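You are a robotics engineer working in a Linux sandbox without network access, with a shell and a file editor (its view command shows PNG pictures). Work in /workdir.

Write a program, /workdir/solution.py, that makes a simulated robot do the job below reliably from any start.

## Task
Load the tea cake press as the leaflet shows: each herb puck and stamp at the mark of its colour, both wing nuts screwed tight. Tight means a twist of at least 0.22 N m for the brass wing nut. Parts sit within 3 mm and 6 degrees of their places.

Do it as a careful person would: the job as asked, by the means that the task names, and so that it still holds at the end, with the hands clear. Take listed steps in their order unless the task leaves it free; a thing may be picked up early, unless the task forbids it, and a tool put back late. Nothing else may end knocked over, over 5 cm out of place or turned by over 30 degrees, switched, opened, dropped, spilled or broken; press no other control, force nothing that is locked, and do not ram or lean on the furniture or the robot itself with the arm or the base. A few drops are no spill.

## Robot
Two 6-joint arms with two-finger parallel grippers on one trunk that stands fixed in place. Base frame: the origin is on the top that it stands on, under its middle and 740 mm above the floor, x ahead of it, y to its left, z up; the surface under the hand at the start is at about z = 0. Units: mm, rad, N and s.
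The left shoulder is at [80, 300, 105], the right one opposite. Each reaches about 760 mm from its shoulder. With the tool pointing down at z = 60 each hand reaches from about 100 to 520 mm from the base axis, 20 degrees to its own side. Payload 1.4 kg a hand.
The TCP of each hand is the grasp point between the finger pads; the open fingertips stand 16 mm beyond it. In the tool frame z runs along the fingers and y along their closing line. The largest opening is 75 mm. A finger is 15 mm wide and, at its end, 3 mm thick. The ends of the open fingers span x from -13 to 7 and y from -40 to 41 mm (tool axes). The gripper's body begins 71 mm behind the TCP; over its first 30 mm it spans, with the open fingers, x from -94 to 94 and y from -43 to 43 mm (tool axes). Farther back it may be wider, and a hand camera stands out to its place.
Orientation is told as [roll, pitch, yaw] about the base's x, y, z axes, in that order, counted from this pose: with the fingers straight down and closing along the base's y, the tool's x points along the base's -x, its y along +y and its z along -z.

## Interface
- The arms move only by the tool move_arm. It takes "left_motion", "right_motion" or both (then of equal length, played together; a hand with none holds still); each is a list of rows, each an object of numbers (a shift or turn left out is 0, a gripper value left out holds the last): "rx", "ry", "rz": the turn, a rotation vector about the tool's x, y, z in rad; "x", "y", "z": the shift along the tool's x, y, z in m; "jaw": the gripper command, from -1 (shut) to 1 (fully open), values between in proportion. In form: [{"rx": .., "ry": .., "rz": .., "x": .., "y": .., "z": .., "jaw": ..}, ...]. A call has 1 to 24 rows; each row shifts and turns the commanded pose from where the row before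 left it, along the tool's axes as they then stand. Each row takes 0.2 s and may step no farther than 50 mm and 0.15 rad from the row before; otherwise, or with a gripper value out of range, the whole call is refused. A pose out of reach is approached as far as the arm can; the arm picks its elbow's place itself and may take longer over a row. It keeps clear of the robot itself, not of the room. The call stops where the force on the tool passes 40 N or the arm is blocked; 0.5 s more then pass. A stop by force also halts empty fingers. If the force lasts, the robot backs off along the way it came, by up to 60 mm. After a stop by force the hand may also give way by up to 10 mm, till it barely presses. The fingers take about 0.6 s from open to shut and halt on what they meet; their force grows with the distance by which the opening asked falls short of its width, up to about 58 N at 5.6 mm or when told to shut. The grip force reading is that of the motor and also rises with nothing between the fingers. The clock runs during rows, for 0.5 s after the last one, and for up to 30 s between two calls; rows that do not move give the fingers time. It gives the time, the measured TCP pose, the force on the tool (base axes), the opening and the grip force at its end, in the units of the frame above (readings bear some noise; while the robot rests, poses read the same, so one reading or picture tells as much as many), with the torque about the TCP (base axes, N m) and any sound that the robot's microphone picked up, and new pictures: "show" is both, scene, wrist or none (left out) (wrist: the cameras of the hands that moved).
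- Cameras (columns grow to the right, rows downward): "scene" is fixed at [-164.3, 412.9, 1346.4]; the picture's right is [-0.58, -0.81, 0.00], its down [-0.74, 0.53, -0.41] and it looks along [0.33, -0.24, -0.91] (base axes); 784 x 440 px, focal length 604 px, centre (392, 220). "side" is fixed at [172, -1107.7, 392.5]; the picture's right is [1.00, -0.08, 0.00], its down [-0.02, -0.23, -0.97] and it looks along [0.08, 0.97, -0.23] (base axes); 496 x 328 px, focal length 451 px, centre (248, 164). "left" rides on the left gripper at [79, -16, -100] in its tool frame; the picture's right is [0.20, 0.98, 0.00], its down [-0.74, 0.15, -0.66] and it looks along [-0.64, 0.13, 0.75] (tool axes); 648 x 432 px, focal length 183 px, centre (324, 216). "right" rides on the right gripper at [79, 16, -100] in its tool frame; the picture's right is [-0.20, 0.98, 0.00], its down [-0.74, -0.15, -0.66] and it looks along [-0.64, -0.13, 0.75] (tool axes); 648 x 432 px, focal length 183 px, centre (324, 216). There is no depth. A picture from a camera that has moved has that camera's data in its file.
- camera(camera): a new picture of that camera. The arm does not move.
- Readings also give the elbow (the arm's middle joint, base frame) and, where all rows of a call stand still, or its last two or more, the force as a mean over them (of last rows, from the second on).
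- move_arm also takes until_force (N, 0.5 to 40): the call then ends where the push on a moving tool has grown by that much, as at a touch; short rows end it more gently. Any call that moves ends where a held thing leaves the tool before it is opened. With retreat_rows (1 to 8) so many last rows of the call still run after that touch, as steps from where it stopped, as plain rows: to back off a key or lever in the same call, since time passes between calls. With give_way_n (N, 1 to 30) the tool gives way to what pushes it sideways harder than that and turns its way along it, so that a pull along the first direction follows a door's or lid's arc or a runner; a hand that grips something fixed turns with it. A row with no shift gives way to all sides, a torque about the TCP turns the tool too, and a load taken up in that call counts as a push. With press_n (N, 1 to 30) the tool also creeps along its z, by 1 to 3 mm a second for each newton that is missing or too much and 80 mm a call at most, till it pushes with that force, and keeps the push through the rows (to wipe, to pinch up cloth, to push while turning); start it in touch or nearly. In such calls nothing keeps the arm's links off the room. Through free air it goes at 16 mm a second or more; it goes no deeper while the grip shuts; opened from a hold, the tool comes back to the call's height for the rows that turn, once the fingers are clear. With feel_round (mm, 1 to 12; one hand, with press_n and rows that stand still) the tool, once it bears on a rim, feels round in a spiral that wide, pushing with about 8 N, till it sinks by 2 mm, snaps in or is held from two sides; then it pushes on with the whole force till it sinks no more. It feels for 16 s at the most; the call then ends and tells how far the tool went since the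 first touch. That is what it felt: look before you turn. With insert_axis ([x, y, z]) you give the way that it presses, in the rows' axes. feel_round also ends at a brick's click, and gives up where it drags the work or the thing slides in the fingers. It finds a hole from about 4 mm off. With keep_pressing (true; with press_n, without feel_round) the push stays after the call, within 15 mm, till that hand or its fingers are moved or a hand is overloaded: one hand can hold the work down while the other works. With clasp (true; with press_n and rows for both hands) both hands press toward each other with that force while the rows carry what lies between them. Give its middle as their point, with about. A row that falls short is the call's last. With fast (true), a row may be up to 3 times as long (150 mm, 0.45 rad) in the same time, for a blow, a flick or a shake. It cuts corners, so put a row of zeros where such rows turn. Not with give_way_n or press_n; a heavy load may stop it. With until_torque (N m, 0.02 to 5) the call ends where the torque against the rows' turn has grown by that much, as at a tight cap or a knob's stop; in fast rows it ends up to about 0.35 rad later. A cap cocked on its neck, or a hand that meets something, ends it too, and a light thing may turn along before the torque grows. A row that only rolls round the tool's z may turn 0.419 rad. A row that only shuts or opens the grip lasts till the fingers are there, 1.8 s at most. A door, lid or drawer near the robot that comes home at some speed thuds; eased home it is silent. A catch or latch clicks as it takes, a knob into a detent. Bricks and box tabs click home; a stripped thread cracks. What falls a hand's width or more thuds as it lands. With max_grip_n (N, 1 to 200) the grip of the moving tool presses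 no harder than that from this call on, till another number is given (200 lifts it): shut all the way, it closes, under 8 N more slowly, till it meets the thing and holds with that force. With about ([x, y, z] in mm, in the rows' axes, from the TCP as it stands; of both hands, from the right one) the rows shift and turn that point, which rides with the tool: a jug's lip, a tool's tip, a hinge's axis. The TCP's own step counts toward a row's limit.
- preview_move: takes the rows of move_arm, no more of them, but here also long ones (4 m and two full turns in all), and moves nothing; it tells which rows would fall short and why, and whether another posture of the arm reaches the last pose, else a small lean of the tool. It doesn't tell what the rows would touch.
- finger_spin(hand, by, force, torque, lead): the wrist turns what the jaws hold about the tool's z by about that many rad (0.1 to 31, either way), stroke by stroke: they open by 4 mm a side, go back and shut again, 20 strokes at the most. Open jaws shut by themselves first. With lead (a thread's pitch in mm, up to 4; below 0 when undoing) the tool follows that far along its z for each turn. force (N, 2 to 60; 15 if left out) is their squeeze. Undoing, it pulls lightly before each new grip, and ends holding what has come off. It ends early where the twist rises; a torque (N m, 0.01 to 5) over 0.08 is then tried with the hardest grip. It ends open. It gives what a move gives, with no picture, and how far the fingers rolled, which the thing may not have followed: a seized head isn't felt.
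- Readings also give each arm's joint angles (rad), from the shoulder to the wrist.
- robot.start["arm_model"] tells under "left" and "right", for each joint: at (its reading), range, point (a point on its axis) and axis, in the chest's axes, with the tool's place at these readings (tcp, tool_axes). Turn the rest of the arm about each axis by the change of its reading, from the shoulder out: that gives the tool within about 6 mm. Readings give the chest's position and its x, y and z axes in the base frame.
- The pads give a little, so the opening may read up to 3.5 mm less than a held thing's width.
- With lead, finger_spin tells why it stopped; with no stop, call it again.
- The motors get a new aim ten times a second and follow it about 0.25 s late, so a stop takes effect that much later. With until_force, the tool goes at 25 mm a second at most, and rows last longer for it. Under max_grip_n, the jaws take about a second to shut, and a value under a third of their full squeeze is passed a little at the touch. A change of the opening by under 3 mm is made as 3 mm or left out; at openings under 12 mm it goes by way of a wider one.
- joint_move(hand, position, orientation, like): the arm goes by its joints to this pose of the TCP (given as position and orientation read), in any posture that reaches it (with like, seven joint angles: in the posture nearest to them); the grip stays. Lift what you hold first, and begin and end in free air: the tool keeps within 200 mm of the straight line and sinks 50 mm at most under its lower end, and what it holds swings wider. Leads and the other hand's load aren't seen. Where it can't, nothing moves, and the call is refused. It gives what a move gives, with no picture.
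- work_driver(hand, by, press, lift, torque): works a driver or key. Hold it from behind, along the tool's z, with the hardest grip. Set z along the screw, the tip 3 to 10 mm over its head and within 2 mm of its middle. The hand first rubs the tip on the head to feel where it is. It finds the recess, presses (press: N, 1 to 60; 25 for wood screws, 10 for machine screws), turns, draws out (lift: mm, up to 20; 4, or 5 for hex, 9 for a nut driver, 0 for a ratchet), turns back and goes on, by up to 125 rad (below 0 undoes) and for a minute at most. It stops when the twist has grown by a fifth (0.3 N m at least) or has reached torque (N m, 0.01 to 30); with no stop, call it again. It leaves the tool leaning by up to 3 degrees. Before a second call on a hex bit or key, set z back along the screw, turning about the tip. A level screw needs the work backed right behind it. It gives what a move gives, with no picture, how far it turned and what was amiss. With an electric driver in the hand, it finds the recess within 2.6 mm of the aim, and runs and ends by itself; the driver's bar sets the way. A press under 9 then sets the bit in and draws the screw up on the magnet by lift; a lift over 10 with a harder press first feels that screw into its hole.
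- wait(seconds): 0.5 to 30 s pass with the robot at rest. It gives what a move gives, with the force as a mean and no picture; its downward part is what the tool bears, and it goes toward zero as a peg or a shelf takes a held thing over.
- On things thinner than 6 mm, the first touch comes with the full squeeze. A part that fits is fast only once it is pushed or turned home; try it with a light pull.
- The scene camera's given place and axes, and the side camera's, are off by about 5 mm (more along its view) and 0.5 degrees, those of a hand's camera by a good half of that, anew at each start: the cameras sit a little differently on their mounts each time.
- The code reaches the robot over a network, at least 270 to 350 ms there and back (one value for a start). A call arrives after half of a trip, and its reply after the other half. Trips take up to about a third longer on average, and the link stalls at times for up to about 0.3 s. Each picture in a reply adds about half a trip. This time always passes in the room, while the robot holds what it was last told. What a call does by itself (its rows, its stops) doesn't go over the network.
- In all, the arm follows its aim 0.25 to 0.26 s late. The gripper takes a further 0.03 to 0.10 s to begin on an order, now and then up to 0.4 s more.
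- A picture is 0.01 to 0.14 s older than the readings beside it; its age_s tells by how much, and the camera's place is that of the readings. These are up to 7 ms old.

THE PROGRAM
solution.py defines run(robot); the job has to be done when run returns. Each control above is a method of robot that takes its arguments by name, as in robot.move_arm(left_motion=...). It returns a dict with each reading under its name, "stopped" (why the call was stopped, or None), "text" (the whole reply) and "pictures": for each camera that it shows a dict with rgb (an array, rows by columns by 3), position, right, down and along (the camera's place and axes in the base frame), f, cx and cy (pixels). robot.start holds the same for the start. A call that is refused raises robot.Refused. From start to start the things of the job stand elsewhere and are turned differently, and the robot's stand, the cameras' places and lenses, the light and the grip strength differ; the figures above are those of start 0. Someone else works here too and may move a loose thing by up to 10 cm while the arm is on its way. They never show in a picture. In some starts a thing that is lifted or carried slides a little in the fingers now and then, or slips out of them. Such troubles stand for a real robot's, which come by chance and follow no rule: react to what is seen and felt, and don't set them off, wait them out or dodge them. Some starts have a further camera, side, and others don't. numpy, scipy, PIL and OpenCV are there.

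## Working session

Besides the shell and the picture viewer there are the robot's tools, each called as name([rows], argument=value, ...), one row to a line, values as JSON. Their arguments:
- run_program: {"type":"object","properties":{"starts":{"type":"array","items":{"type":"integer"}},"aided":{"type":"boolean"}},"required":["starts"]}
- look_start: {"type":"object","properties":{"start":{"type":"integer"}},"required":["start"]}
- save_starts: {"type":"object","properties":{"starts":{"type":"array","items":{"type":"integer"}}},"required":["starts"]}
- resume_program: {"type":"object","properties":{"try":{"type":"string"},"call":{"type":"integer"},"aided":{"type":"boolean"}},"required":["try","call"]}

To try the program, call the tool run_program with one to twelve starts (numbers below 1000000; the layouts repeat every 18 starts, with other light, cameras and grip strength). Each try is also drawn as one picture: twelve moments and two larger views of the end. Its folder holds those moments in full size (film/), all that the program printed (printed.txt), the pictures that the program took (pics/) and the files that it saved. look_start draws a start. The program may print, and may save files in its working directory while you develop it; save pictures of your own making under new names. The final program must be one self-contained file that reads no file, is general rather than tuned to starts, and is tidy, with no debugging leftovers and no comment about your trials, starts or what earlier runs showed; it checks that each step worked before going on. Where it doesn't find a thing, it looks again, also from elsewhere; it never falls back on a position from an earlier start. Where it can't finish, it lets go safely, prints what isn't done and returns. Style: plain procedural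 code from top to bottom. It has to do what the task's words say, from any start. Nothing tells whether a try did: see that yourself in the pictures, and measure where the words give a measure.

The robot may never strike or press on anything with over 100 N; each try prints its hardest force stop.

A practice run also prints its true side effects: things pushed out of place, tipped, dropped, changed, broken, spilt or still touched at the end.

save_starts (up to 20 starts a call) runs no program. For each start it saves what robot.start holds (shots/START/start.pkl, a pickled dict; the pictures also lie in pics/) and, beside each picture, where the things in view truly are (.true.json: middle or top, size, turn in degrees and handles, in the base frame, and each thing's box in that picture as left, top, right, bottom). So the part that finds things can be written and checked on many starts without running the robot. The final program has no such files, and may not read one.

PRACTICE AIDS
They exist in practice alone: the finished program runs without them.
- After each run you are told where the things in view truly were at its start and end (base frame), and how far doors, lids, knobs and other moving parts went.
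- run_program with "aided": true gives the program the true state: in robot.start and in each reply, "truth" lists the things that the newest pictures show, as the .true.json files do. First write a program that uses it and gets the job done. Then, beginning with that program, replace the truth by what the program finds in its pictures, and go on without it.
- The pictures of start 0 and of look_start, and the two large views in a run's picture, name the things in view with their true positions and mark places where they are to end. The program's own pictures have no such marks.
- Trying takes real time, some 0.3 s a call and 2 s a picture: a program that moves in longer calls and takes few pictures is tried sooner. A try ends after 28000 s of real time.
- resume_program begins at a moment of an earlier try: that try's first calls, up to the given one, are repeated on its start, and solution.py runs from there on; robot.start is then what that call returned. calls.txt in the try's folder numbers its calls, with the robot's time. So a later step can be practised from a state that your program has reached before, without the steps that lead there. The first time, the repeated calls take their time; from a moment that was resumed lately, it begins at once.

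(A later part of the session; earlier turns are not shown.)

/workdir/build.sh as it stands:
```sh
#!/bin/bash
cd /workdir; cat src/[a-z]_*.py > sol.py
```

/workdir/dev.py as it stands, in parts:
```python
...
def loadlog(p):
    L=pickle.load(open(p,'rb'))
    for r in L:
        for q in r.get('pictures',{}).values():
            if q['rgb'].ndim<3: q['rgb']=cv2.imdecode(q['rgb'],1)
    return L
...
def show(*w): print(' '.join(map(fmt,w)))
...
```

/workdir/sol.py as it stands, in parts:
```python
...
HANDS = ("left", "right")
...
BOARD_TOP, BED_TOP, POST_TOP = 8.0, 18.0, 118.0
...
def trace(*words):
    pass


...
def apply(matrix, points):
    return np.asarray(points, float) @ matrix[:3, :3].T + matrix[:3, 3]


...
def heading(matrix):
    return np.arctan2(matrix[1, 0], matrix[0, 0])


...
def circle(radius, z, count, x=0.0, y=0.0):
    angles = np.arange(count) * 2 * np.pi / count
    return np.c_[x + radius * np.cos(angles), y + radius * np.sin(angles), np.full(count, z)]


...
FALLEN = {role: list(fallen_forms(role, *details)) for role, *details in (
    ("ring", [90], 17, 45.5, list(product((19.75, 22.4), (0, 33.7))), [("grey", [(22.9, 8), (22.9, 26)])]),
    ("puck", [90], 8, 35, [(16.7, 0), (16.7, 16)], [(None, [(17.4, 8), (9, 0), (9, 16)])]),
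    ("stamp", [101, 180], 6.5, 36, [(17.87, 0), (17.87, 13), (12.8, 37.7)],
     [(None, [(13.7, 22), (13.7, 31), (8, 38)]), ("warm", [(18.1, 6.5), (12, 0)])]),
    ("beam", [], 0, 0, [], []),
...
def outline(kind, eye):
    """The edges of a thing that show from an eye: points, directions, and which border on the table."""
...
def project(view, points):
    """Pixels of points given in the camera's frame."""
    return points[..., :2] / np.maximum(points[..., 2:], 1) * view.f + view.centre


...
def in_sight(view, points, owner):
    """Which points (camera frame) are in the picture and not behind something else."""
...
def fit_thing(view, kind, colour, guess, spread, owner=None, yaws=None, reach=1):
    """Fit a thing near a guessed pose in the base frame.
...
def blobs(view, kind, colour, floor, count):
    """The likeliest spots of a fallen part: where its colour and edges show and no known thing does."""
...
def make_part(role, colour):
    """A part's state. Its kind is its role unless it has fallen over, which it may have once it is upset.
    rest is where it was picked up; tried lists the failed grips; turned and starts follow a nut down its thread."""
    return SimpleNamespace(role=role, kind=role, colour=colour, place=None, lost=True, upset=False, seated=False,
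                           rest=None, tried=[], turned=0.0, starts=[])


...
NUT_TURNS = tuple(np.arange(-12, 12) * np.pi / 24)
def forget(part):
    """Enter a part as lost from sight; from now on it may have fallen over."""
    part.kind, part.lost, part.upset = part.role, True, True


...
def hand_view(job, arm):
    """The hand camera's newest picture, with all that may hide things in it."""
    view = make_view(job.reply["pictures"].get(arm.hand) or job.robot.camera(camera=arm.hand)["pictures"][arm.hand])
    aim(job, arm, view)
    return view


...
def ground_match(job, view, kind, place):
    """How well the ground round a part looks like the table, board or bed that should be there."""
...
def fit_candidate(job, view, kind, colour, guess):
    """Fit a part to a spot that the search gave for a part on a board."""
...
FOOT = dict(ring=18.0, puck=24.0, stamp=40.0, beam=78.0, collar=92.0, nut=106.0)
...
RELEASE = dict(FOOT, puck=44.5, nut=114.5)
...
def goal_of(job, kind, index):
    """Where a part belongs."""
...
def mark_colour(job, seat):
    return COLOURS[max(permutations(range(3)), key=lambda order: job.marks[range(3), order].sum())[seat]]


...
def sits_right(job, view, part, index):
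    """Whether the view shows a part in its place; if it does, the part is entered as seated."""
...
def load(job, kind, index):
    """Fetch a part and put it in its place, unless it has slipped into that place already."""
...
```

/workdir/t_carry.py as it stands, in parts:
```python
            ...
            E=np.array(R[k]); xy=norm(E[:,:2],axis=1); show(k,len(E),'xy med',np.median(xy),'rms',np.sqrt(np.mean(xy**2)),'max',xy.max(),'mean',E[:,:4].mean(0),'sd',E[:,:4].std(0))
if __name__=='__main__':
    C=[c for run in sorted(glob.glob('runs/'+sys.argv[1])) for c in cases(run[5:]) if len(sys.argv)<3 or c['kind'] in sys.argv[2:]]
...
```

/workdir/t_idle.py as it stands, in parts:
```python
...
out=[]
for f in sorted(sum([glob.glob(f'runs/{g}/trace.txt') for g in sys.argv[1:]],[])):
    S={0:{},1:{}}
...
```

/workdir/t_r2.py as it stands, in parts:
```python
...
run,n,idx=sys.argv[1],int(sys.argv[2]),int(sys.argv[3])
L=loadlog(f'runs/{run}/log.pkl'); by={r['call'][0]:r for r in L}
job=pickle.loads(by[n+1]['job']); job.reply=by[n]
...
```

```bash
cd /workdir && ./build.sh && ls runs | tail -12 && grep -c PROBE runs/041_start*/trace.txt && cat > t_sits.py <<'E'
import sys,pickle,glob,numpy as np
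import dev,sol
from sol import *
from multiprocessing import Pool
def one(run):
    L=dev.loadlog(run+'/log.pkl'); by={r['call'][0]:r for r in L}; out=[]
    for l in open(run+'/trace.txt'):
        w=l.split()
        if len(w)<2 or w[1]!='PROBE': continue
        n,kind,index,truth,hand=int(w[0]),w[2],int(w[3]),int(w[4]),w[5]
        if n+1 not in by: continue
        job=pickle.loads(by[n+1]['job']); job.reply=by[n]
        # the job at n+1 has not yet noted that reply
        arm=job.arms[HANDS.index(hand)]
        colour=mark_colour(job,index) if kind in('puck','stamp') else None
        if truth:
            part=job.seated.get((kind,index))
            if part is None: continue
            del job.seated[kind,index]; part.seated=False; forget(part)
        else:
            part=make_part(kind,colour); part.place=goal_of(job,kind,index)
        view=hand_view(job,arm)
        goal=goal_of(job,kind,index)
        if kind=='puck':
            rec=[]
            sol.trace=lambda *w: rec.append(w)
            sits_right(job,view,part,index); out.append((run,n,kind,index,truth,colour,rec[0][2],0,0,0,0,0,np.zeros(6))); continue
        if kind=='nut': goal[2,3]=part.place[2,3] if FOOT["collar"] < part.place[2, 3] < RELEASE["nut"] else RELEASE["nut"]
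        yaws, yaw_spread = (NUT_TURNS, 0.1) if part.kind == "nut" else (None, 0.004)
        fit = fit_thing(view, part.kind, part.colour, goal, (1, 1, 1.5, 0.015, 0.006, yaw_spread), part, yaws)
        out.append((run,n,kind,index,truth,colour,fit.match,fit.paint,fit.quality,fit.support,fit.weakest,fit.visible,fit.step))
    return out
if __name__=='__main__':
    with Pool(2) as p: R=sum(p.map(one,sorted(glob.glob('runs/041_start*'))),[])
    pickle.dump(R,open('v/sits.pkl','wb'))
    for kind in ('ring','puck','stamp','beam','collar','nut'):
        for t in (0,1):
            S=[r for r in R if r[2]==kind and r[4]==t]
            if not S: continue
            A=np.array([r[6:12] for r in S],float); st=np.array([norm(r[12][:3]) for r in S])
            print(kind,t,len(S))
            for name,c in zip(('match','paint','quality','support','weakest','visible'),A.T): print('   ',name.ljust(8),np.percentile(c,[0,5,25,50,75,95,100]))
            print('    step    ',np.percentile(st,[0,5,25,50,75,95,100]))
E
time python t_sits.py
```

```text
040_start320
040_start321
040_start322
040_start323
041_start1
041_start115
041_start134
041_start153
041_start20
041_start312
041_start39
041_start58
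runs/041_start1/trace.txt:56
runs/041_start115/trace.txt:56
runs/041_start134/trace.txt:56
runs/041_start153/trace.txt:34
runs/041_start20/trace.txt:56
runs/041_start312/trace.txt:56
runs/041_start39/trace.txt:56
runs/041_start58/trace.txt:56
ring 0 48
    match    [0.   0.   0.02 0.06 0.09 0.14 0.17]
    paint    [0.24 0.25 0.3  0.36 0.43 0.54 0.57]
    quality  [0.   0.   0.   0.01 0.02 0.05 0.09]
    support  [0.   0.   0.03 0.07 0.11 0.16 0.19]
    weakest  [0.   0.   0.01 0.04 0.08 0.13 0.15]
    visible  [0.7  0.7  0.71 0.72 0.88 1.   1.  ]
    step     [0.33 0.43 0.69 1.24 2.45 3.73 4.1 ]
ring 1 48
    match    [0.69 0.72 0.78 0.81 0.85 0.88 0.92]
    paint    [0.96 0.99 1.   1.   1.   1.   1.  ]
    quality  [0.69 0.72 0.78 0.81 0.85 0.88 0.92]
    support  [0.69 0.73 0.78 0.81 0.83 0.86 0.91]
    weakest  [0.67 0.71 0.77 0.83 0.87 0.92 0.94]
    visible  [0.7  0.7  0.7  0.71 0.72 0.73 0.77]
    step     [0.42 0.48 0.72 0.89 1.14 1.42 1.71]
puck 0 48
    match    [0. 0. 0. 0. 0. 0. 0.]
    paint    [0. 0. 0. 0. 0. 0. 0.]
    quality  [0. 0. 0. 0. 0. 0. 0.]
    support  [0. 0. 0. 0. 0. 0. 0.]
    weakest  [0. 0. 0. 0. 0. 0. 0.]
    visible  [0. 0. 0. 0. 0. 0. 0.]
    step     [0. 0. 0. 0. 0. 0. 0.]
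puck 1 48
    match    [0.89 0.9  0.95 0.96 0.98 1.   1.  ]
    paint    [0. 0. 0. 0. 0. 0. 0.]
    quality  [0. 0. 0. 0. 0. 0. 0.]
    support  [0. 0. 0. 0. 0. 0. 0.]
    weakest  [0. 0. 0. 0. 0. 0. 0.]
    visible  [0. 0. 0. 0. 0. 0. 0.]
    step     [0. 0. 0. 0. 0. 0. 0.]
stamp 0 48
    match    [0.15 0.18 0.22 0.25 0.26 0.31 0.32]
    paint    [0.64 0.67 0.72 0.74 0.76 0.8  0.81]
    quality  [0.14 0.16 0.21 0.23 0.25 0.28 0.32]
    support  [0.2  0.23 0.28 0.3  0.32 0.36 0.4 ]
    weakest  [0.09 0.12 0.16 0.19 0.21 0.25 0.25]
    visible  [0.52 0.53 0.54 0.54 0.55 0.56 0.78]
    step     [1.86 2.29 2.67 3.05 3.38 3.94 4.67]
stamp 1 46
    match    [0.4  0.49 0.54 0.59 0.68 0.75 0.79]
    paint    [0.87 0.88 0.96 0.99 1.   1.   1.  ]
    quality  [0.4  0.49 0.54 0.59 0.68 0.75 0.79]
    support  [0.51 0.55 0.63 0.66 0.72 0.77 0.81]
    weakest  [0.29 0.37 0.46 0.53 0.62 0.74 0.8 ]
    visible  [0.52 0.53 0.54 0.56 0.68 0.77 0.77]
    step     [0.13 0.52 1.   1.36 1.75 2.28 2.7 ]
beam 0 14
    match    [0.05 0.06 0.09 0.11 0.16 0.18 0.19]
    paint    [0.06 0.08 0.11 0.18 0.2  0.27 0.32]
    quality  [0.   0.   0.   0.   0.   0.01 0.02]
    support  [0.11 0.11 0.12 0.29 0.29 0.3  0.31]
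    weakest  [0.   0.   0.04 0.1  0.11 0.12 0.12]
    visible  [0.7  0.7  0.73 0.76 0.81 0.83 0.84]
    step     [0.44 0.74 2.4  3.62 4.28 5.1  5.56]
beam 1 14
    match    [0.57 0.59 0.62 0.67 0.76 0.83 0.84]
    paint    [1. 1. 1. 1. 1. 1. 1.]
    quality  [0.57 0.59 0.62 0.67 0.76 0.83 0.84]
    support  [0.65 0.66 0.68 0.77 0.82 0.87 0.87]
    weakest  [0.4  0.44 0.58 0.64 0.7  0.79 0.81]
    visible  [0.63 0.65 0.69 0.72 0.73 0.75 0.76]
    step     [0.12 0.17 0.38 0.91 1.34 3.97 4.17]
collar 0 28
    match    [0.06 0.06 0.1  0.14 0.19 0.29 0.4 ]
    paint    [0.   0.31 0.59 0.76 0.88 0.99 1.  ]
    quality  [0.   0.01 0.06 0.12 0.15 0.24 0.4 ]
    support  [0.06 0.1  0.15 0.23 0.31 0.51 0.55]
    weakest  [0.01 0.01 0.03 0.07 0.12 0.17 0.26]
    visible  [0.35 0.39 0.46 0.47 0.49 0.57 0.74]
    step     [0.51 0.58 1.14 1.77 2.7  4.21 4.49]
collar 1 28
    match    [0.42 0.46 0.56 0.62 0.65 0.72 0.75]
    paint    [0.8  0.87 0.99 1.   1.   1.   1.  ]
    quality  [0.42 0.46 0.56 0.62 0.65 0.72 0.75]
    support  [0.61 0.71 0.75 0.8  0.84 0.95 0.99]
    weakest  [0.23 0.3  0.43 0.51 0.59 0.65 0.68]
    visible  [0.32 0.34 0.37 0.41 0.43 0.48 0.49]
    step     [0.58 0.65 1.07 1.3  1.44 2.07 2.27]
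nut 0 28
    match    [0.03 0.04 0.05 0.06 0.08 0.11 0.21]
    paint    [0.   0.   0.   0.   0.   0.01 0.05]
    quality  [0. 0. 0. 0. 0. 0. 0.]
    support  [0.1  0.12 0.13 0.16 0.19 0.25 0.46]
    weakest  [0.03 0.03 0.06 0.08 0.13 0.18 0.39]
    visible  [0.81 0.83 0.88 0.9  0.91 0.92 1.  ]
    step     [0.21 0.32 0.66 0.97 1.45 2.66 3.92]
nut 1 28
    match    [0.47 0.48 0.53 0.59 0.62 0.66 0.67]
    paint    [0.88 1.   1.   1.   1.   1.   1.  ]
    quality  [0.47 0.48 0.53 0.59 0.62 0.66 0.67]
    support  [0.5  0.51 0.57 0.62 0.65 0.71 0.74]
    weakest  [0.4  0.43 0.5  0.54 0.59 0.61 0.67]
    visible  [0.86 0.95 1.   1.   1.   1.   1.  ]
    step     [0.22 0.27 0.45 0.68 0.94 1.48 2.03]
real	0m26.565s
user	0m45.165s
sys	0m1.525s
```

```bash
cd /workdir && python - <<'E'
import pickle,numpy as np,dev
R=pickle.load(open('v/sits.pkl','rb'))
for kind in ('ring','stamp','beam','collar','nut'):
    for t in (0,1):
        G={}
        for r in R:
            if r[2]==kind and r[4]==t: G.setdefault((r[0],r[3]),[]).append(r[6]*(np.linalg.norm(r[12][:3])<3.5))
        print(kind,t,'max of two',np.sort([max(g) for g in G.values()]))
E
grep -n "MISHAP\|STEP" runs/041_start153/trace.txt | tail -5; awk '/MISHAP/{f=1} f' runs/041_start153/trace.txt | grep -v "^[0-9]* >" | grep -v landmark | head -70; cat t_view.py t_crop.py
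```

```text
ring 0 max of two [0.   0.01 0.04 0.04 0.05 0.05 0.05 0.06 0.06 0.06 0.07 0.07 0.08 0.09 0.09 0.09 0.1  0.11 0.12 0.13 0.14 0.14 0.14 0.17]
ring 1 max of two [0.77 0.78 0.79 0.8  0.8  0.82 0.82 0.84 0.84 0.84 0.85 0.85 0.85 0.85 0.85 0.86 0.87 0.87 0.88 0.88 0.88 0.88 0.89 0.92]
stamp 0 max of two [0.   0.   0.15 0.23 0.24 0.24 0.25 0.25 0.25 0.25 0.25 0.25 0.26 0.26 0.26 0.27 0.27 0.28 0.28 0.28 0.28 0.3  0.31 0.32]
stamp 1 max of two [0.55 0.56 0.56 0.57 0.58 0.59 0.62 0.63 0.64 0.64 0.65 0.68 0.69 0.69 0.69 0.7  0.7  0.7  0.74 0.75 0.75 0.77 0.79]
beam 0 max of two [0.   0.05 0.06 0.09 0.09 0.1  0.17]
beam 1 max of two [0.6  0.72 0.74 0.77 0.78 0.82 0.84]
collar 0 max of two [0.06 0.1  0.11 0.12 0.12 0.12 0.14 0.15 0.15 0.22 0.24 0.25 0.31 0.4 ]
collar 1 max of two [0.56 0.56 0.59 0.62 0.62 0.63 0.64 0.64 0.65 0.66 0.68 0.68 0.74 0.75]
nut 0 max of two [0.05 0.05 0.05 0.05 0.06 0.06 0.07 0.07 0.08 0.09 0.09 0.09 0.09 0.11]
nut 1 max of two [0.53 0.55 0.57 0.58 0.59 0.59 0.6  0.6  0.63 0.64 0.65 0.66 0.66 0.67]
502:157 MISHAP the stamp slipped out of the fingers
157 MISHAP the stamp slipped out of the fingers
160 part nut None 0.70 0.86 1.00 [-1.1 1.6 -1.4 | 0.0 -0.2 0.7]
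160 candidate stamp tilted by 101 degrees green 0.22 0.82 0.84 [249.0 83.6 -0.3] True True
161 candidate stamp green 0.25 0.72 0.74 [222.6 97.0 0.3] True True
163 part collar None 0.87 1.00 1.00 [1.1 0.4 -0.1 | 0.3 -0.2 0.2]
163 part nut None 0.62 0.96 1.00 [0.9 -1.5 -0.4 | 0.3 0.5 -0.7]
164 part collar None 0.82 1.00 1.00 [0.1 0.4 -0.3 | 0.2 0.3 0.2]
164 part collar None 0.84 1.00 1.00 [1.2 1.8 -0.7 | -0.2 -0.6 -0.2]
164 part nut None 0.68 0.98 1.00 [-0.0 0.2 0.1 | 0.4 0.3 0.2]
166 part collar None 0.83 1.00 1.00 [-0.2 1.6 -0.7 | 0.5 -0.2 0.1]
166 part collar None 0.79 1.00 1.00 [-0.4 1.6 -0.6 | -0.4 0.2 0.4]
166 part nut None 0.65 0.88 1.00 [-5.2 -0.6 -1.3 | 0.9 -0.5 0.7]
169 part nut None 0.65 0.93 1.00 [-0.2 -0.5 -0.5 | 0.2 -0.3 0.3]
170 part collar None 0.79 1.00 1.00 [-0.3 0.1 -0.8 | 0.4 -0.0 -0.3]
170 part nut None 0.65 0.77 1.00 [-0.6 0.7 -0.8 | 0.2 0.1 -0.2]
171 part collar None 0.79 1.00 1.00 [0.3 -1.0 -0.1 | -0.2 0.0 -0.4]
171 part nut None 0.67 0.88 1.00 [-0.8 0.0 -0.1 | 0.1 -0.7 -1.2]
173 part nut None 0.59 0.61 1.00 [0.1 -0.2 -0.9 | -0.0 1.0 1.4]
179 part nut None 0.74 0.99 1.00 [1.7 -0.8 0.6 | -0.1 -1.0 -0.3]
180 part collar None 0.85 1.00 1.00 [-0.1 -0.1 -0.7 | 0.2 -0.3 0.2]
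180 part nut None 0.71 1.00 1.00 [1.1 0.5 -0.3 | -0.8 -1.1 0.0]
181 part collar None 0.88 1.00 0.78 [-0.2 -0.1 0.4 | -0.9 0.2 0.0]
181 part collar None 0.84 1.00 1.00 [0.3 -1.1 -0.4 | 0.2 -0.6 -0.3]
181 part nut None 0.72 1.00 1.00 [0.6 0.4 0.3 | -0.5 -0.2 0.1]
183 candidate stamp tilted by 101 degrees green 0.42 0.91 0.97 [224.2 70.7 -1.8] True True
184 candidate stamp tilted by 101 degrees green 0.42 0.73 0.87 [225.0 69.7 -1.7] True True
186 part beam None 0.69 1.00 0.96 [0.6 0.3 0.3 | -2.7 1.7 -0.3]
187 part beam None 0.70 1.00 0.75 [-2.0 0.1 1.2 | -0.5 -1.7 0.6]
import sys,pickle,cv2,sol
from sol import *
from dev import *
L=loadlog(f'runs/{sys.argv[1]}/log.pkl'); by={r['call'][0]:r for r in L}
tiles=[]; z=2 if len(sys.argv)<=3 else 1
for n in map(int,sys.argv[2:]):
    r=by[n]; job=pickle.loads(by[n+1]['job']); job.reply=r
    arm=[a for a in job.arms if a.hand in r['pictures']][0]
    v=hand_view(job,arm); rgb=r['pictures'][arm.hand]['rgb']
    im=overlay(job,v,np.uint8(np.clip(rgb*1.2,0,255)),z); cv2.putText(im,str(n),(5,20),0,.7,(0,255,255),2); tiles.append(im)
if len(tiles)>1:
    while len(tiles)%2: tiles.append(tiles[0]*0)
    tiles=[np.hstack(tiles[i:i+2]) for i in range(0,len(tiles),2)]
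cv2.imwrite('v/a.png',np.vstack(tiles))
"""t_crop.py run:call ... ; crops with the overlay as believed BEFORE the picture (b) or after (default)"""
import sys,pickle,cv2,sol
from sol import *
from dev import *
tiles=[]; logs={}
for a in sys.argv[1:]:
    run,n,*f=a.split(':'); n=int(n)
    if run not in logs: logs[run]={r['call'][0]:r for r in pickle.load(open(f'runs/{run}/log.pkl','rb'))}
    by=logs[run]; r=dict(by[n]); r['pictures']={k:dict(q,rgb=cv2.imdecode(q['rgb'],1)) for k,q in r['pictures'].items()}
    job=pickle.loads(by[n if 'b' in f else n+1]['job']); job.reply=r
    if 'b' in f: note(job,r)
    arm=[a for a in job.arms if a.hand in r['pictures']][0]
    v=hand_view(job,arm); rgb=r['pictures'][arm.hand]['rgb']; z=5
    im=np.uint8(np.clip((rgb/255)**0.75*300,0,255))
    im=overlay(job,v,im,z) if 'n' not in f else cv2.resize(im[:,:,::-1],None,fx=z,fy=z,interpolation=cv2.INTER_CUBIC)
    c=project(v,apply(inv(mount_of(job,arm)),[[0,0,16]]))[0]*z
    x,y=int(c[0]),int(c[1]); t=im[max(y-190,0):y+170,x-180:x+180].copy()
    t=cv2.resize(t,(360,360)); cv2.putText(t,a[-9:],(5,20),0,.6,(0,255,255),2); tiles.append(t)
while len(tiles)%4: tiles.append(tiles[0]*0)
cv2.imwrite('v/a.png',np.vstack([np.hstack(tiles[i:i+4]) for i in range(0,len(tiles),4)]))
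```

```bash
cd /workdir && sed -n 490,520p runs/041_start153/trace.txt | cut -c1-200; python t_view.py 041_start153 159 160 161 162 183 184
```

```text
151 landmark board 0.98 0.70 1.44 [0.2 -0.4 -0.1 | -0.1 -0.0 0.1]
151 landmark bed 0.71 0.15 1.27 [-0.0 -0.1 -0.1 | 0.1 -0.1 0.1]
151 part stamp green 0.77 0.84 1.00 [0.1 -0.0 0.2 | -0.6 -0.5 -0.4]
151 part collar None 0.89 1.00 1.00 [-0.6 -1.3 -1.8 | 0.4 -1.2 -0.3]
151 part collar None 0.90 1.00 0.62 [0.2 -0.1 -0.0 | 0.4 -0.6 0.1]
151 part nut None 0.41 0.01 0.64 [0.7 -2.9 -0.7 | 1.1 -2.6 -0.3]
152 > move_arm left 2  [309.1 -45.5 51.2] F [1.9 -2.9 1.2] Mz -0.02 gap 45.80 0.10 
153 > move_arm left 1  [310.3 -46.5 50.5] F [-2.2 2.3 0.1] Mz -0.03 gap 45.80 0.10 
154 > move_arm left 1 {'max_grip_n': 40} [311.1 -47.8 51.5] F [3.6 -5.3 2.0] Mz -0.07 gap 26.10 38.70 
154 gripped stamp 26.10 [-1.7 0.5 -0.8 | 0.1 -0.7 0.2]
155 > move_arm left 2  [310.9 -47.0 69.6] F [-0.6 0.6 -2.7] Mz 0.00 gap 26.10 38.80 
157 > move_arm left 18  [260.6 46.6 154.2] F [-1.6 2.0 -1.6] Mz 0.06 gap 0.00 30.50 stopped in row 9 (left hand): the held thing left the tool; the commanded pose is now the measured one heard: thud
157 MISHAP the stamp slipped out of the fingers
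158 > move_arm left 1  [260.5 46.4 154.4] F [-0.3 0.6 -0.1] Mz -0.01 gap 12.00 0.10 
159 > move_arm left 1  [261.0 46.8 173.7] F [-2.0 2.9 -2.8] Mz 0.03 gap 12.00 0.00 
160 > move_arm left 5  [227.5 46.8 175.6] F [-2.2 2.2 -1.6] Mz 0.04 gap 74.50 0.10 
160 landmark bed 0.69 0.56 7.35 [-2.7 -3.1 0.9 | 0.0 0.1 0.0]
160 landmark board 0.94 0.85 18.74 [-0.7 1.5 2.1 | 0.0 0.2 -0.2]
160 part nut None 0.70 0.86 1.00 [-1.1 1.6 -1.4 | 0.0 -0.2 0.7]
160 candidate stamp tilted by 101 degrees green 0.22 0.82 0.84 [249.0 83.6 -0.3] True True
161 > move_arm left 5  [199.9 118.3 173.9] F [0.4 -1.2 0.6] Mz 0.02 gap 74.50 0.00 
161 landmark bed 0.81 0.76 7.84 [-2.2 -1.5 -0.3 | -0.0 0.2 0.3]
161 candidate stamp green 0.25 0.72 0.74 [222.6 97.0 0.3] True True
162 > move_arm left 22  [190.2 481.6 175.4] F [0.7 0.8 0.4] Mz -0.03 gap 74.50 0.10 
163 > move_arm right 23  [202.5 -16.3 171.1] F [0.5 -0.2 0.3] Mz -0.01 gap 75.00 0.10 
163 landmark board 0.94 0.74 14.29 [-1.6 -4.6 2.2 | -0.1 0.4 -0.1]
163 landmark bed 0.65 0.53 8.84 [0.7 0.1 -1.6 | 0.3 -0.1 0.1]
163 part collar None 0.87 1.00 1.00 [1.1 0.4 -0.1 | 0.3 -0.2 0.2]
163 part nut None 0.62 0.96 1.00 [0.9 -1.5 -0.4 | 0.3 0.5 -0.7]
164 > move_arm right 5  [242.9 -52.6 169.7] F [2.0 1.9 1.6] Mz -0.02 gap 75.00 0.00 
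164 landmark board 0.97 0.81 3.53 [1.1 0.1 1.1 | 0.0 -0.2 0.1]Traceback (most recent call last):
  File "/workdir/t_view.py", line 8, in <module>
    arm=[a for a in job.arms if a.hand in r['pictures']][0]
        ~~~~~~~~~~~~~~~~~~~~~~~~~~~~~~~~~~~~~~~~~~~~~~~~^^^
IndexError: list index out of range
```

View /workdir/v/a.png

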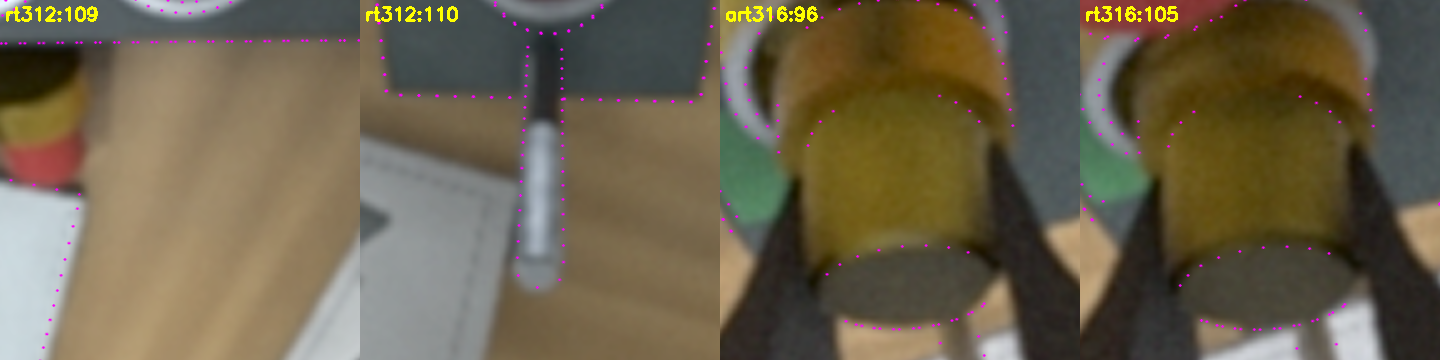

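```bash
cd /workdir && python t_view.py 041_start153 160 161 163 164 183 184
```

```text
(no output)
```

View /workdir/v/a.png

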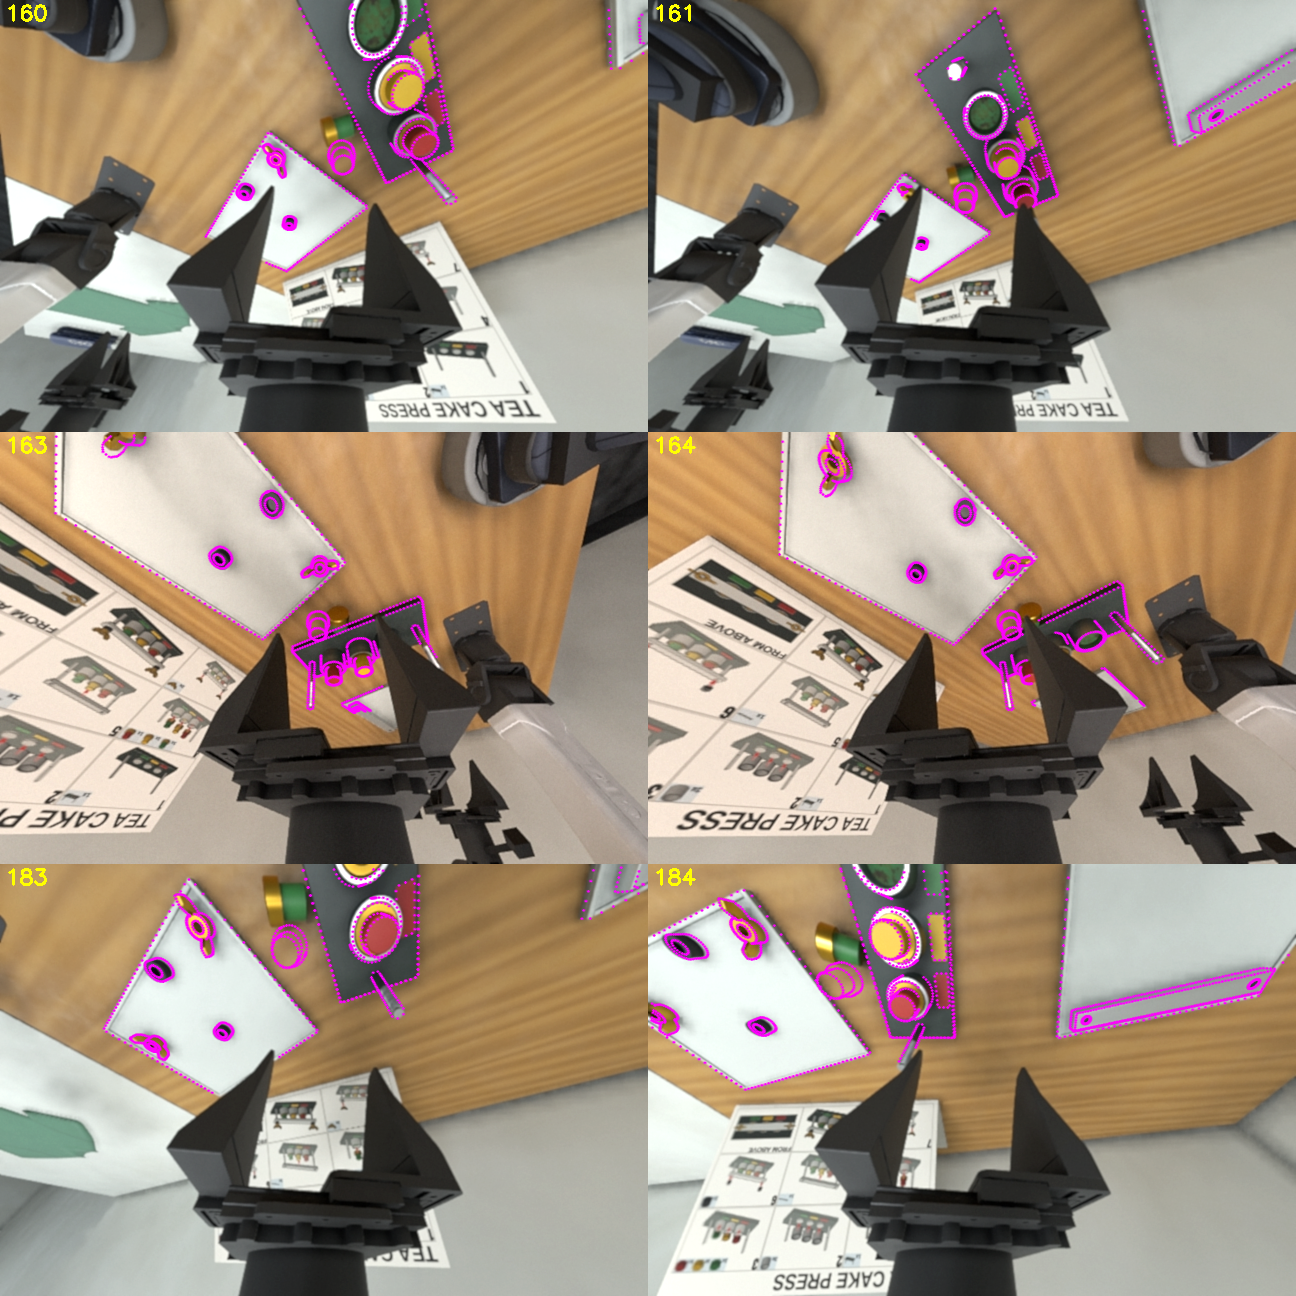

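```bash
cd /workdir && cat > t_fs.py <<'E'
"""t_fs.py run role colour calls... : the fits of a lost part's candidates, drawn"""
import sys,pickle,cv2,sol
from sol import *
from dev import *
run,role,colour=sys.argv[1:4]; colour=None if colour=='-' else colour
L=loadlog(f'runs/{run}/log.pkl'); by={r['call'][0]:r for r in L}
tiles=[]
for n in map(int,sys.argv[4:]):
    r=by[n]; job=pickle.loads(by[n+1]['job']); job.reply=r
    arm=[a for a in job.arms if a.hand in r['pictures']][0]
    for p in job.parts:
        if (p.role,p.colour)==(role,colour) and p.upset and not p.seated: forget(p)
    v=hand_view(job,arm); rgb=r['pictures'][arm.hand]['rgb']
    fits=[]
    for kind in FALLEN[role]:
        for g in blobs(v,kind,colour,BOARD_TOP,3):
            f=fit_candidate(job,v,kind,colour,g); f.kind=kind; f.g=g; fits.append(f)
    fits.sort(key=lambda f:-f.quality)
    for f in fits[:3]: show(n,f.kind,'guess',f.g[:3,3],'->',f.place[:3,3],'yaw',np.degrees(heading(f.place)),'q',f.quality,'sup',f.support,'weak',f.weakest,'paint',f.paint,'vis',f.visible,'ground',ground_match(job,v,f.kind,f.place),f.step)
    f=fits[0]; z=8
    im=cv2.resize(np.uint8(np.clip(rgb*1.2,0,255))[:,:,::-1],None,fx=z,fy=z,interpolation=cv2.INTER_CUBIC)
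    P=apply(f.pose,outline(f.kind,inv(f.pose)[:3,3])[0]); P=P[in_sight(v,P,None)]
    for u in (project(v,P)+.5)*z-.5: cv2.circle(im,(int(u[0]),int(u[1])),2,(255,0,255),-1)
    c=np.int32(project(v,apply(f.pose,[[0,0,15]]))[0]*z)
    im=cv2.copyMakeBorder(im,240,240,240,240,0); t=im[c[1]:c[1]+480,c[0]:c[0]+480].copy(); cv2.putText(t,str(n),(5,20),0,.7,(0,255,255),2); tiles.append(t)
while len(tiles)%3: tiles.append(tiles[0]*0)
cv2.imwrite('v/a.png',np.vstack([np.hstack(tiles[i:i+3]) for i in range(0,len(tiles),3)]))
E
python t_fs.py 041_start153 stamp green 160 161 183 184 163 164
```

```text
160 stamp tilted by 101 degrees guess [252.5 89.8 8.0] -> [249.0 83.6 -0.3] yaw 155.16 q 0.22 sup 0.25 weak 0.18 paint 0.82 vis 0.84 ground 1.00 [-1.0 1.5 -0.3 | -0.8 2.2 -0.8]
160 stamp tilted by 180 degrees guess [227.5 89.8 8.0] -> [226.4 84.4 -0.3] yaw -82.09 q 0.12 sup 0.26 weak 0.14 paint 0.56 vis 1.00 ground 0.98 [-0.7 0.3 -0.3 | 3.5 0.8 1.9]
160 stamp tilted by 180 degrees guess [202.5 89.8 8.0] -> [212.6 89.7 0.3] yaw 179.91 q 0.11 sup 0.18 weak 0.06 paint 0.71 vis 1.00 ground 0.96 [3.3 -2.6 0.3 | -0.1 1.3 -0.1]
161 stamp tilted by 101 degrees guess [225.0 92.5 8.0] -> [220.1 83.0 -0.3] yaw 101.79 q 0.00 sup 0.22 weak 0.12 paint 0.21 vis 0.78 ground 0.89 [-0.8 1.5 -0.3 | -1.0 -3.6 -6.2]
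161 stamp tilted by 101 degrees guess [182.5 202.5 8.0] -> [186.3 183.8 17.8] yaw -134.91 q 0.00 sup 0.09 weak 0.02 paint 0.00 vis 0.46 ground 0.00 [7.3 0.8 -0.2 | -0.8 3.3 -2.9]
161 stamp tilted by 101 degrees guess [207.5 197.5 8.0] -> [215.4 190.3 18.9] yaw -98.98 q 0.00 sup 0.44 weak 0.20 paint 0.00 vis 0.74 ground 1.00 [2.8 1.8 0.9 | -0.4 -3.0 9.0]
183 stamp tilted by 101 degrees guess [220.0 67.5 8.0] -> [224.2 70.7 -1.8] yaw 61.26 q 0.42 sup 0.43 weak 0.41 paint 0.91 vis 0.97 ground 0.97 [-0.1 -0.1 -1.8 | 1.5 1.0 1.2]
183 stamp tilted by 180 degrees guess [235.0 87.5 8.0] -> [232.8 81.9 0.5] yaw -69.36 q 0.17 sup 0.32 weak 0.26 paint 0.55 vis 1.00 ground 0.89 [1.0 -0.5 0.5 | 0.3 -1.5 2.6]
183 stamp tilted by 180 degrees guess [215.0 72.5 8.0] -> [220.6 64.6 0.1] yaw 142.99 q 0.05 sup 0.09 weak 0.03 paint 1.00 vis 1.00 ground 0.62 [0.5 -0.4 0.1 | 0.9 -0.4 -1.0]
184 stamp tilted by 101 degrees guess [232.5 89.2 8.0] -> [225.0 69.7 -1.7] yaw 61.71 q 0.42 sup 0.47 weak 0.40 paint 0.73 vis 0.87 ground 0.99 [-2.2 -2.5 -1.7 | -0.7 0.5 1.7]
184 stamp tilted by 101 degrees guess [205.0 199.2 8.0] -> [217.0 192.3 17.8] yaw -112.56 q 0.00 sup 0.21 weak 0.02 paint 0.00 vis 0.75 ground 1.00 [-1.6 -2.3 -0.2 | 1.6 -1.0 7.5]
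184 stamp tilted by 101 degrees guess [212.5 104.2 8.0] -> [222.1 84.5 1.2] yaw 152.42 q 0.00 sup 0.37 weak 0.19 paint 0.00 vis 0.91 ground 0.46 [-1.6 3.5 1.2 | -1.7 2.9 -3.5]
163 stamp tilted by 101 degrees guess [257.5 87.8 8.0] -> [251.5 80.9 -0.2] yaw 149.34 q 0.04 sup 0.13 weak 0.16 paint 0.39 vis 1.00 ground 1.00 [-0.7 0.4 -0.2 | 0.1 0.1 5.3]
163 stamp tilted by 101 degrees guess [232.5 90.3 8.0] -> [226.8 90.9 -1.0] yaw -95.88 q 0.00 sup 0.35 weak 0.15 paint 0.00 vis 1.00 ground 1.00 [-1.7 1.2 -1.0 | -0.0 2.5 0.1]
163 stamp tilted by 101 degrees guess [207.5 92.8 8.0] -> [225.2 91.0 -1.0] yaw -93.41 q 0.00 sup 0.34 weak 0.12 paint 0.00 vis 1.00 ground 1.00 [-0.5 3.5 -1.0 | -2.2 3.0 -9.3]Traceback (most recent call last):
  File "/workdir/t_fs.py", line 20, in <module>
    f=fits[0]; z=8
      ~~~~^^^
IndexError: list index out of range
```

View /workdir/v/a.png

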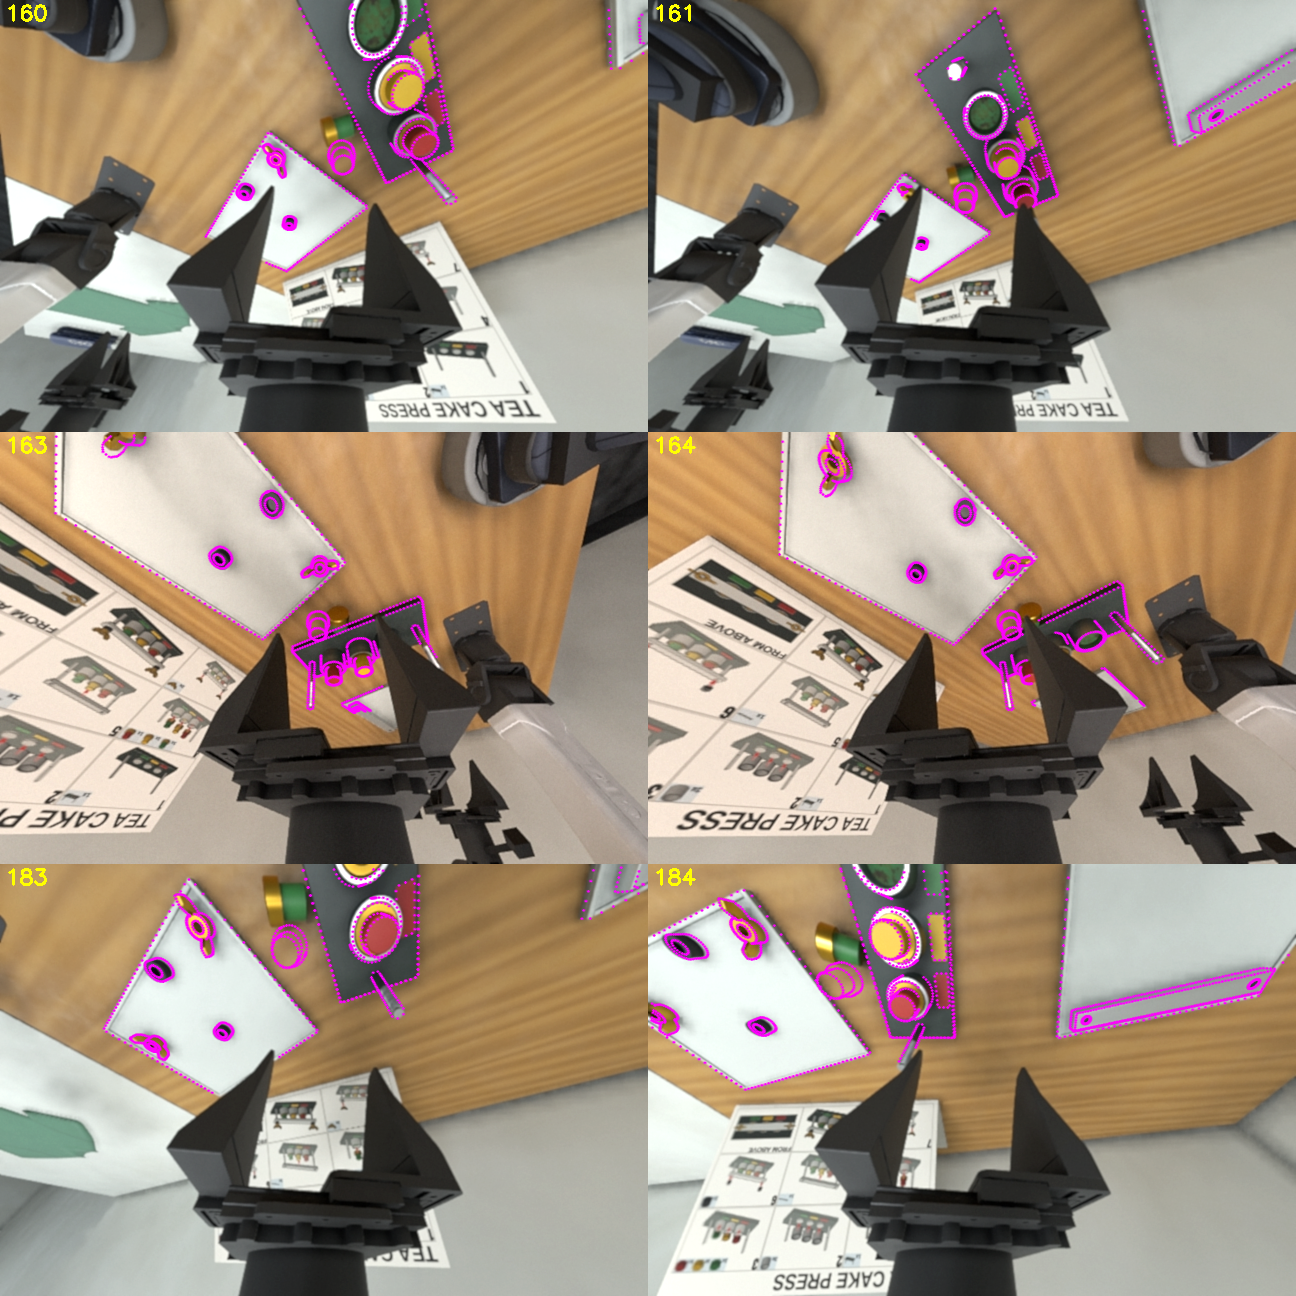

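```bash
cd /workdir && python t_fs.py 041_start153 stamp green 160 161 183 184 >/dev/null
```

```text
(no output)
```

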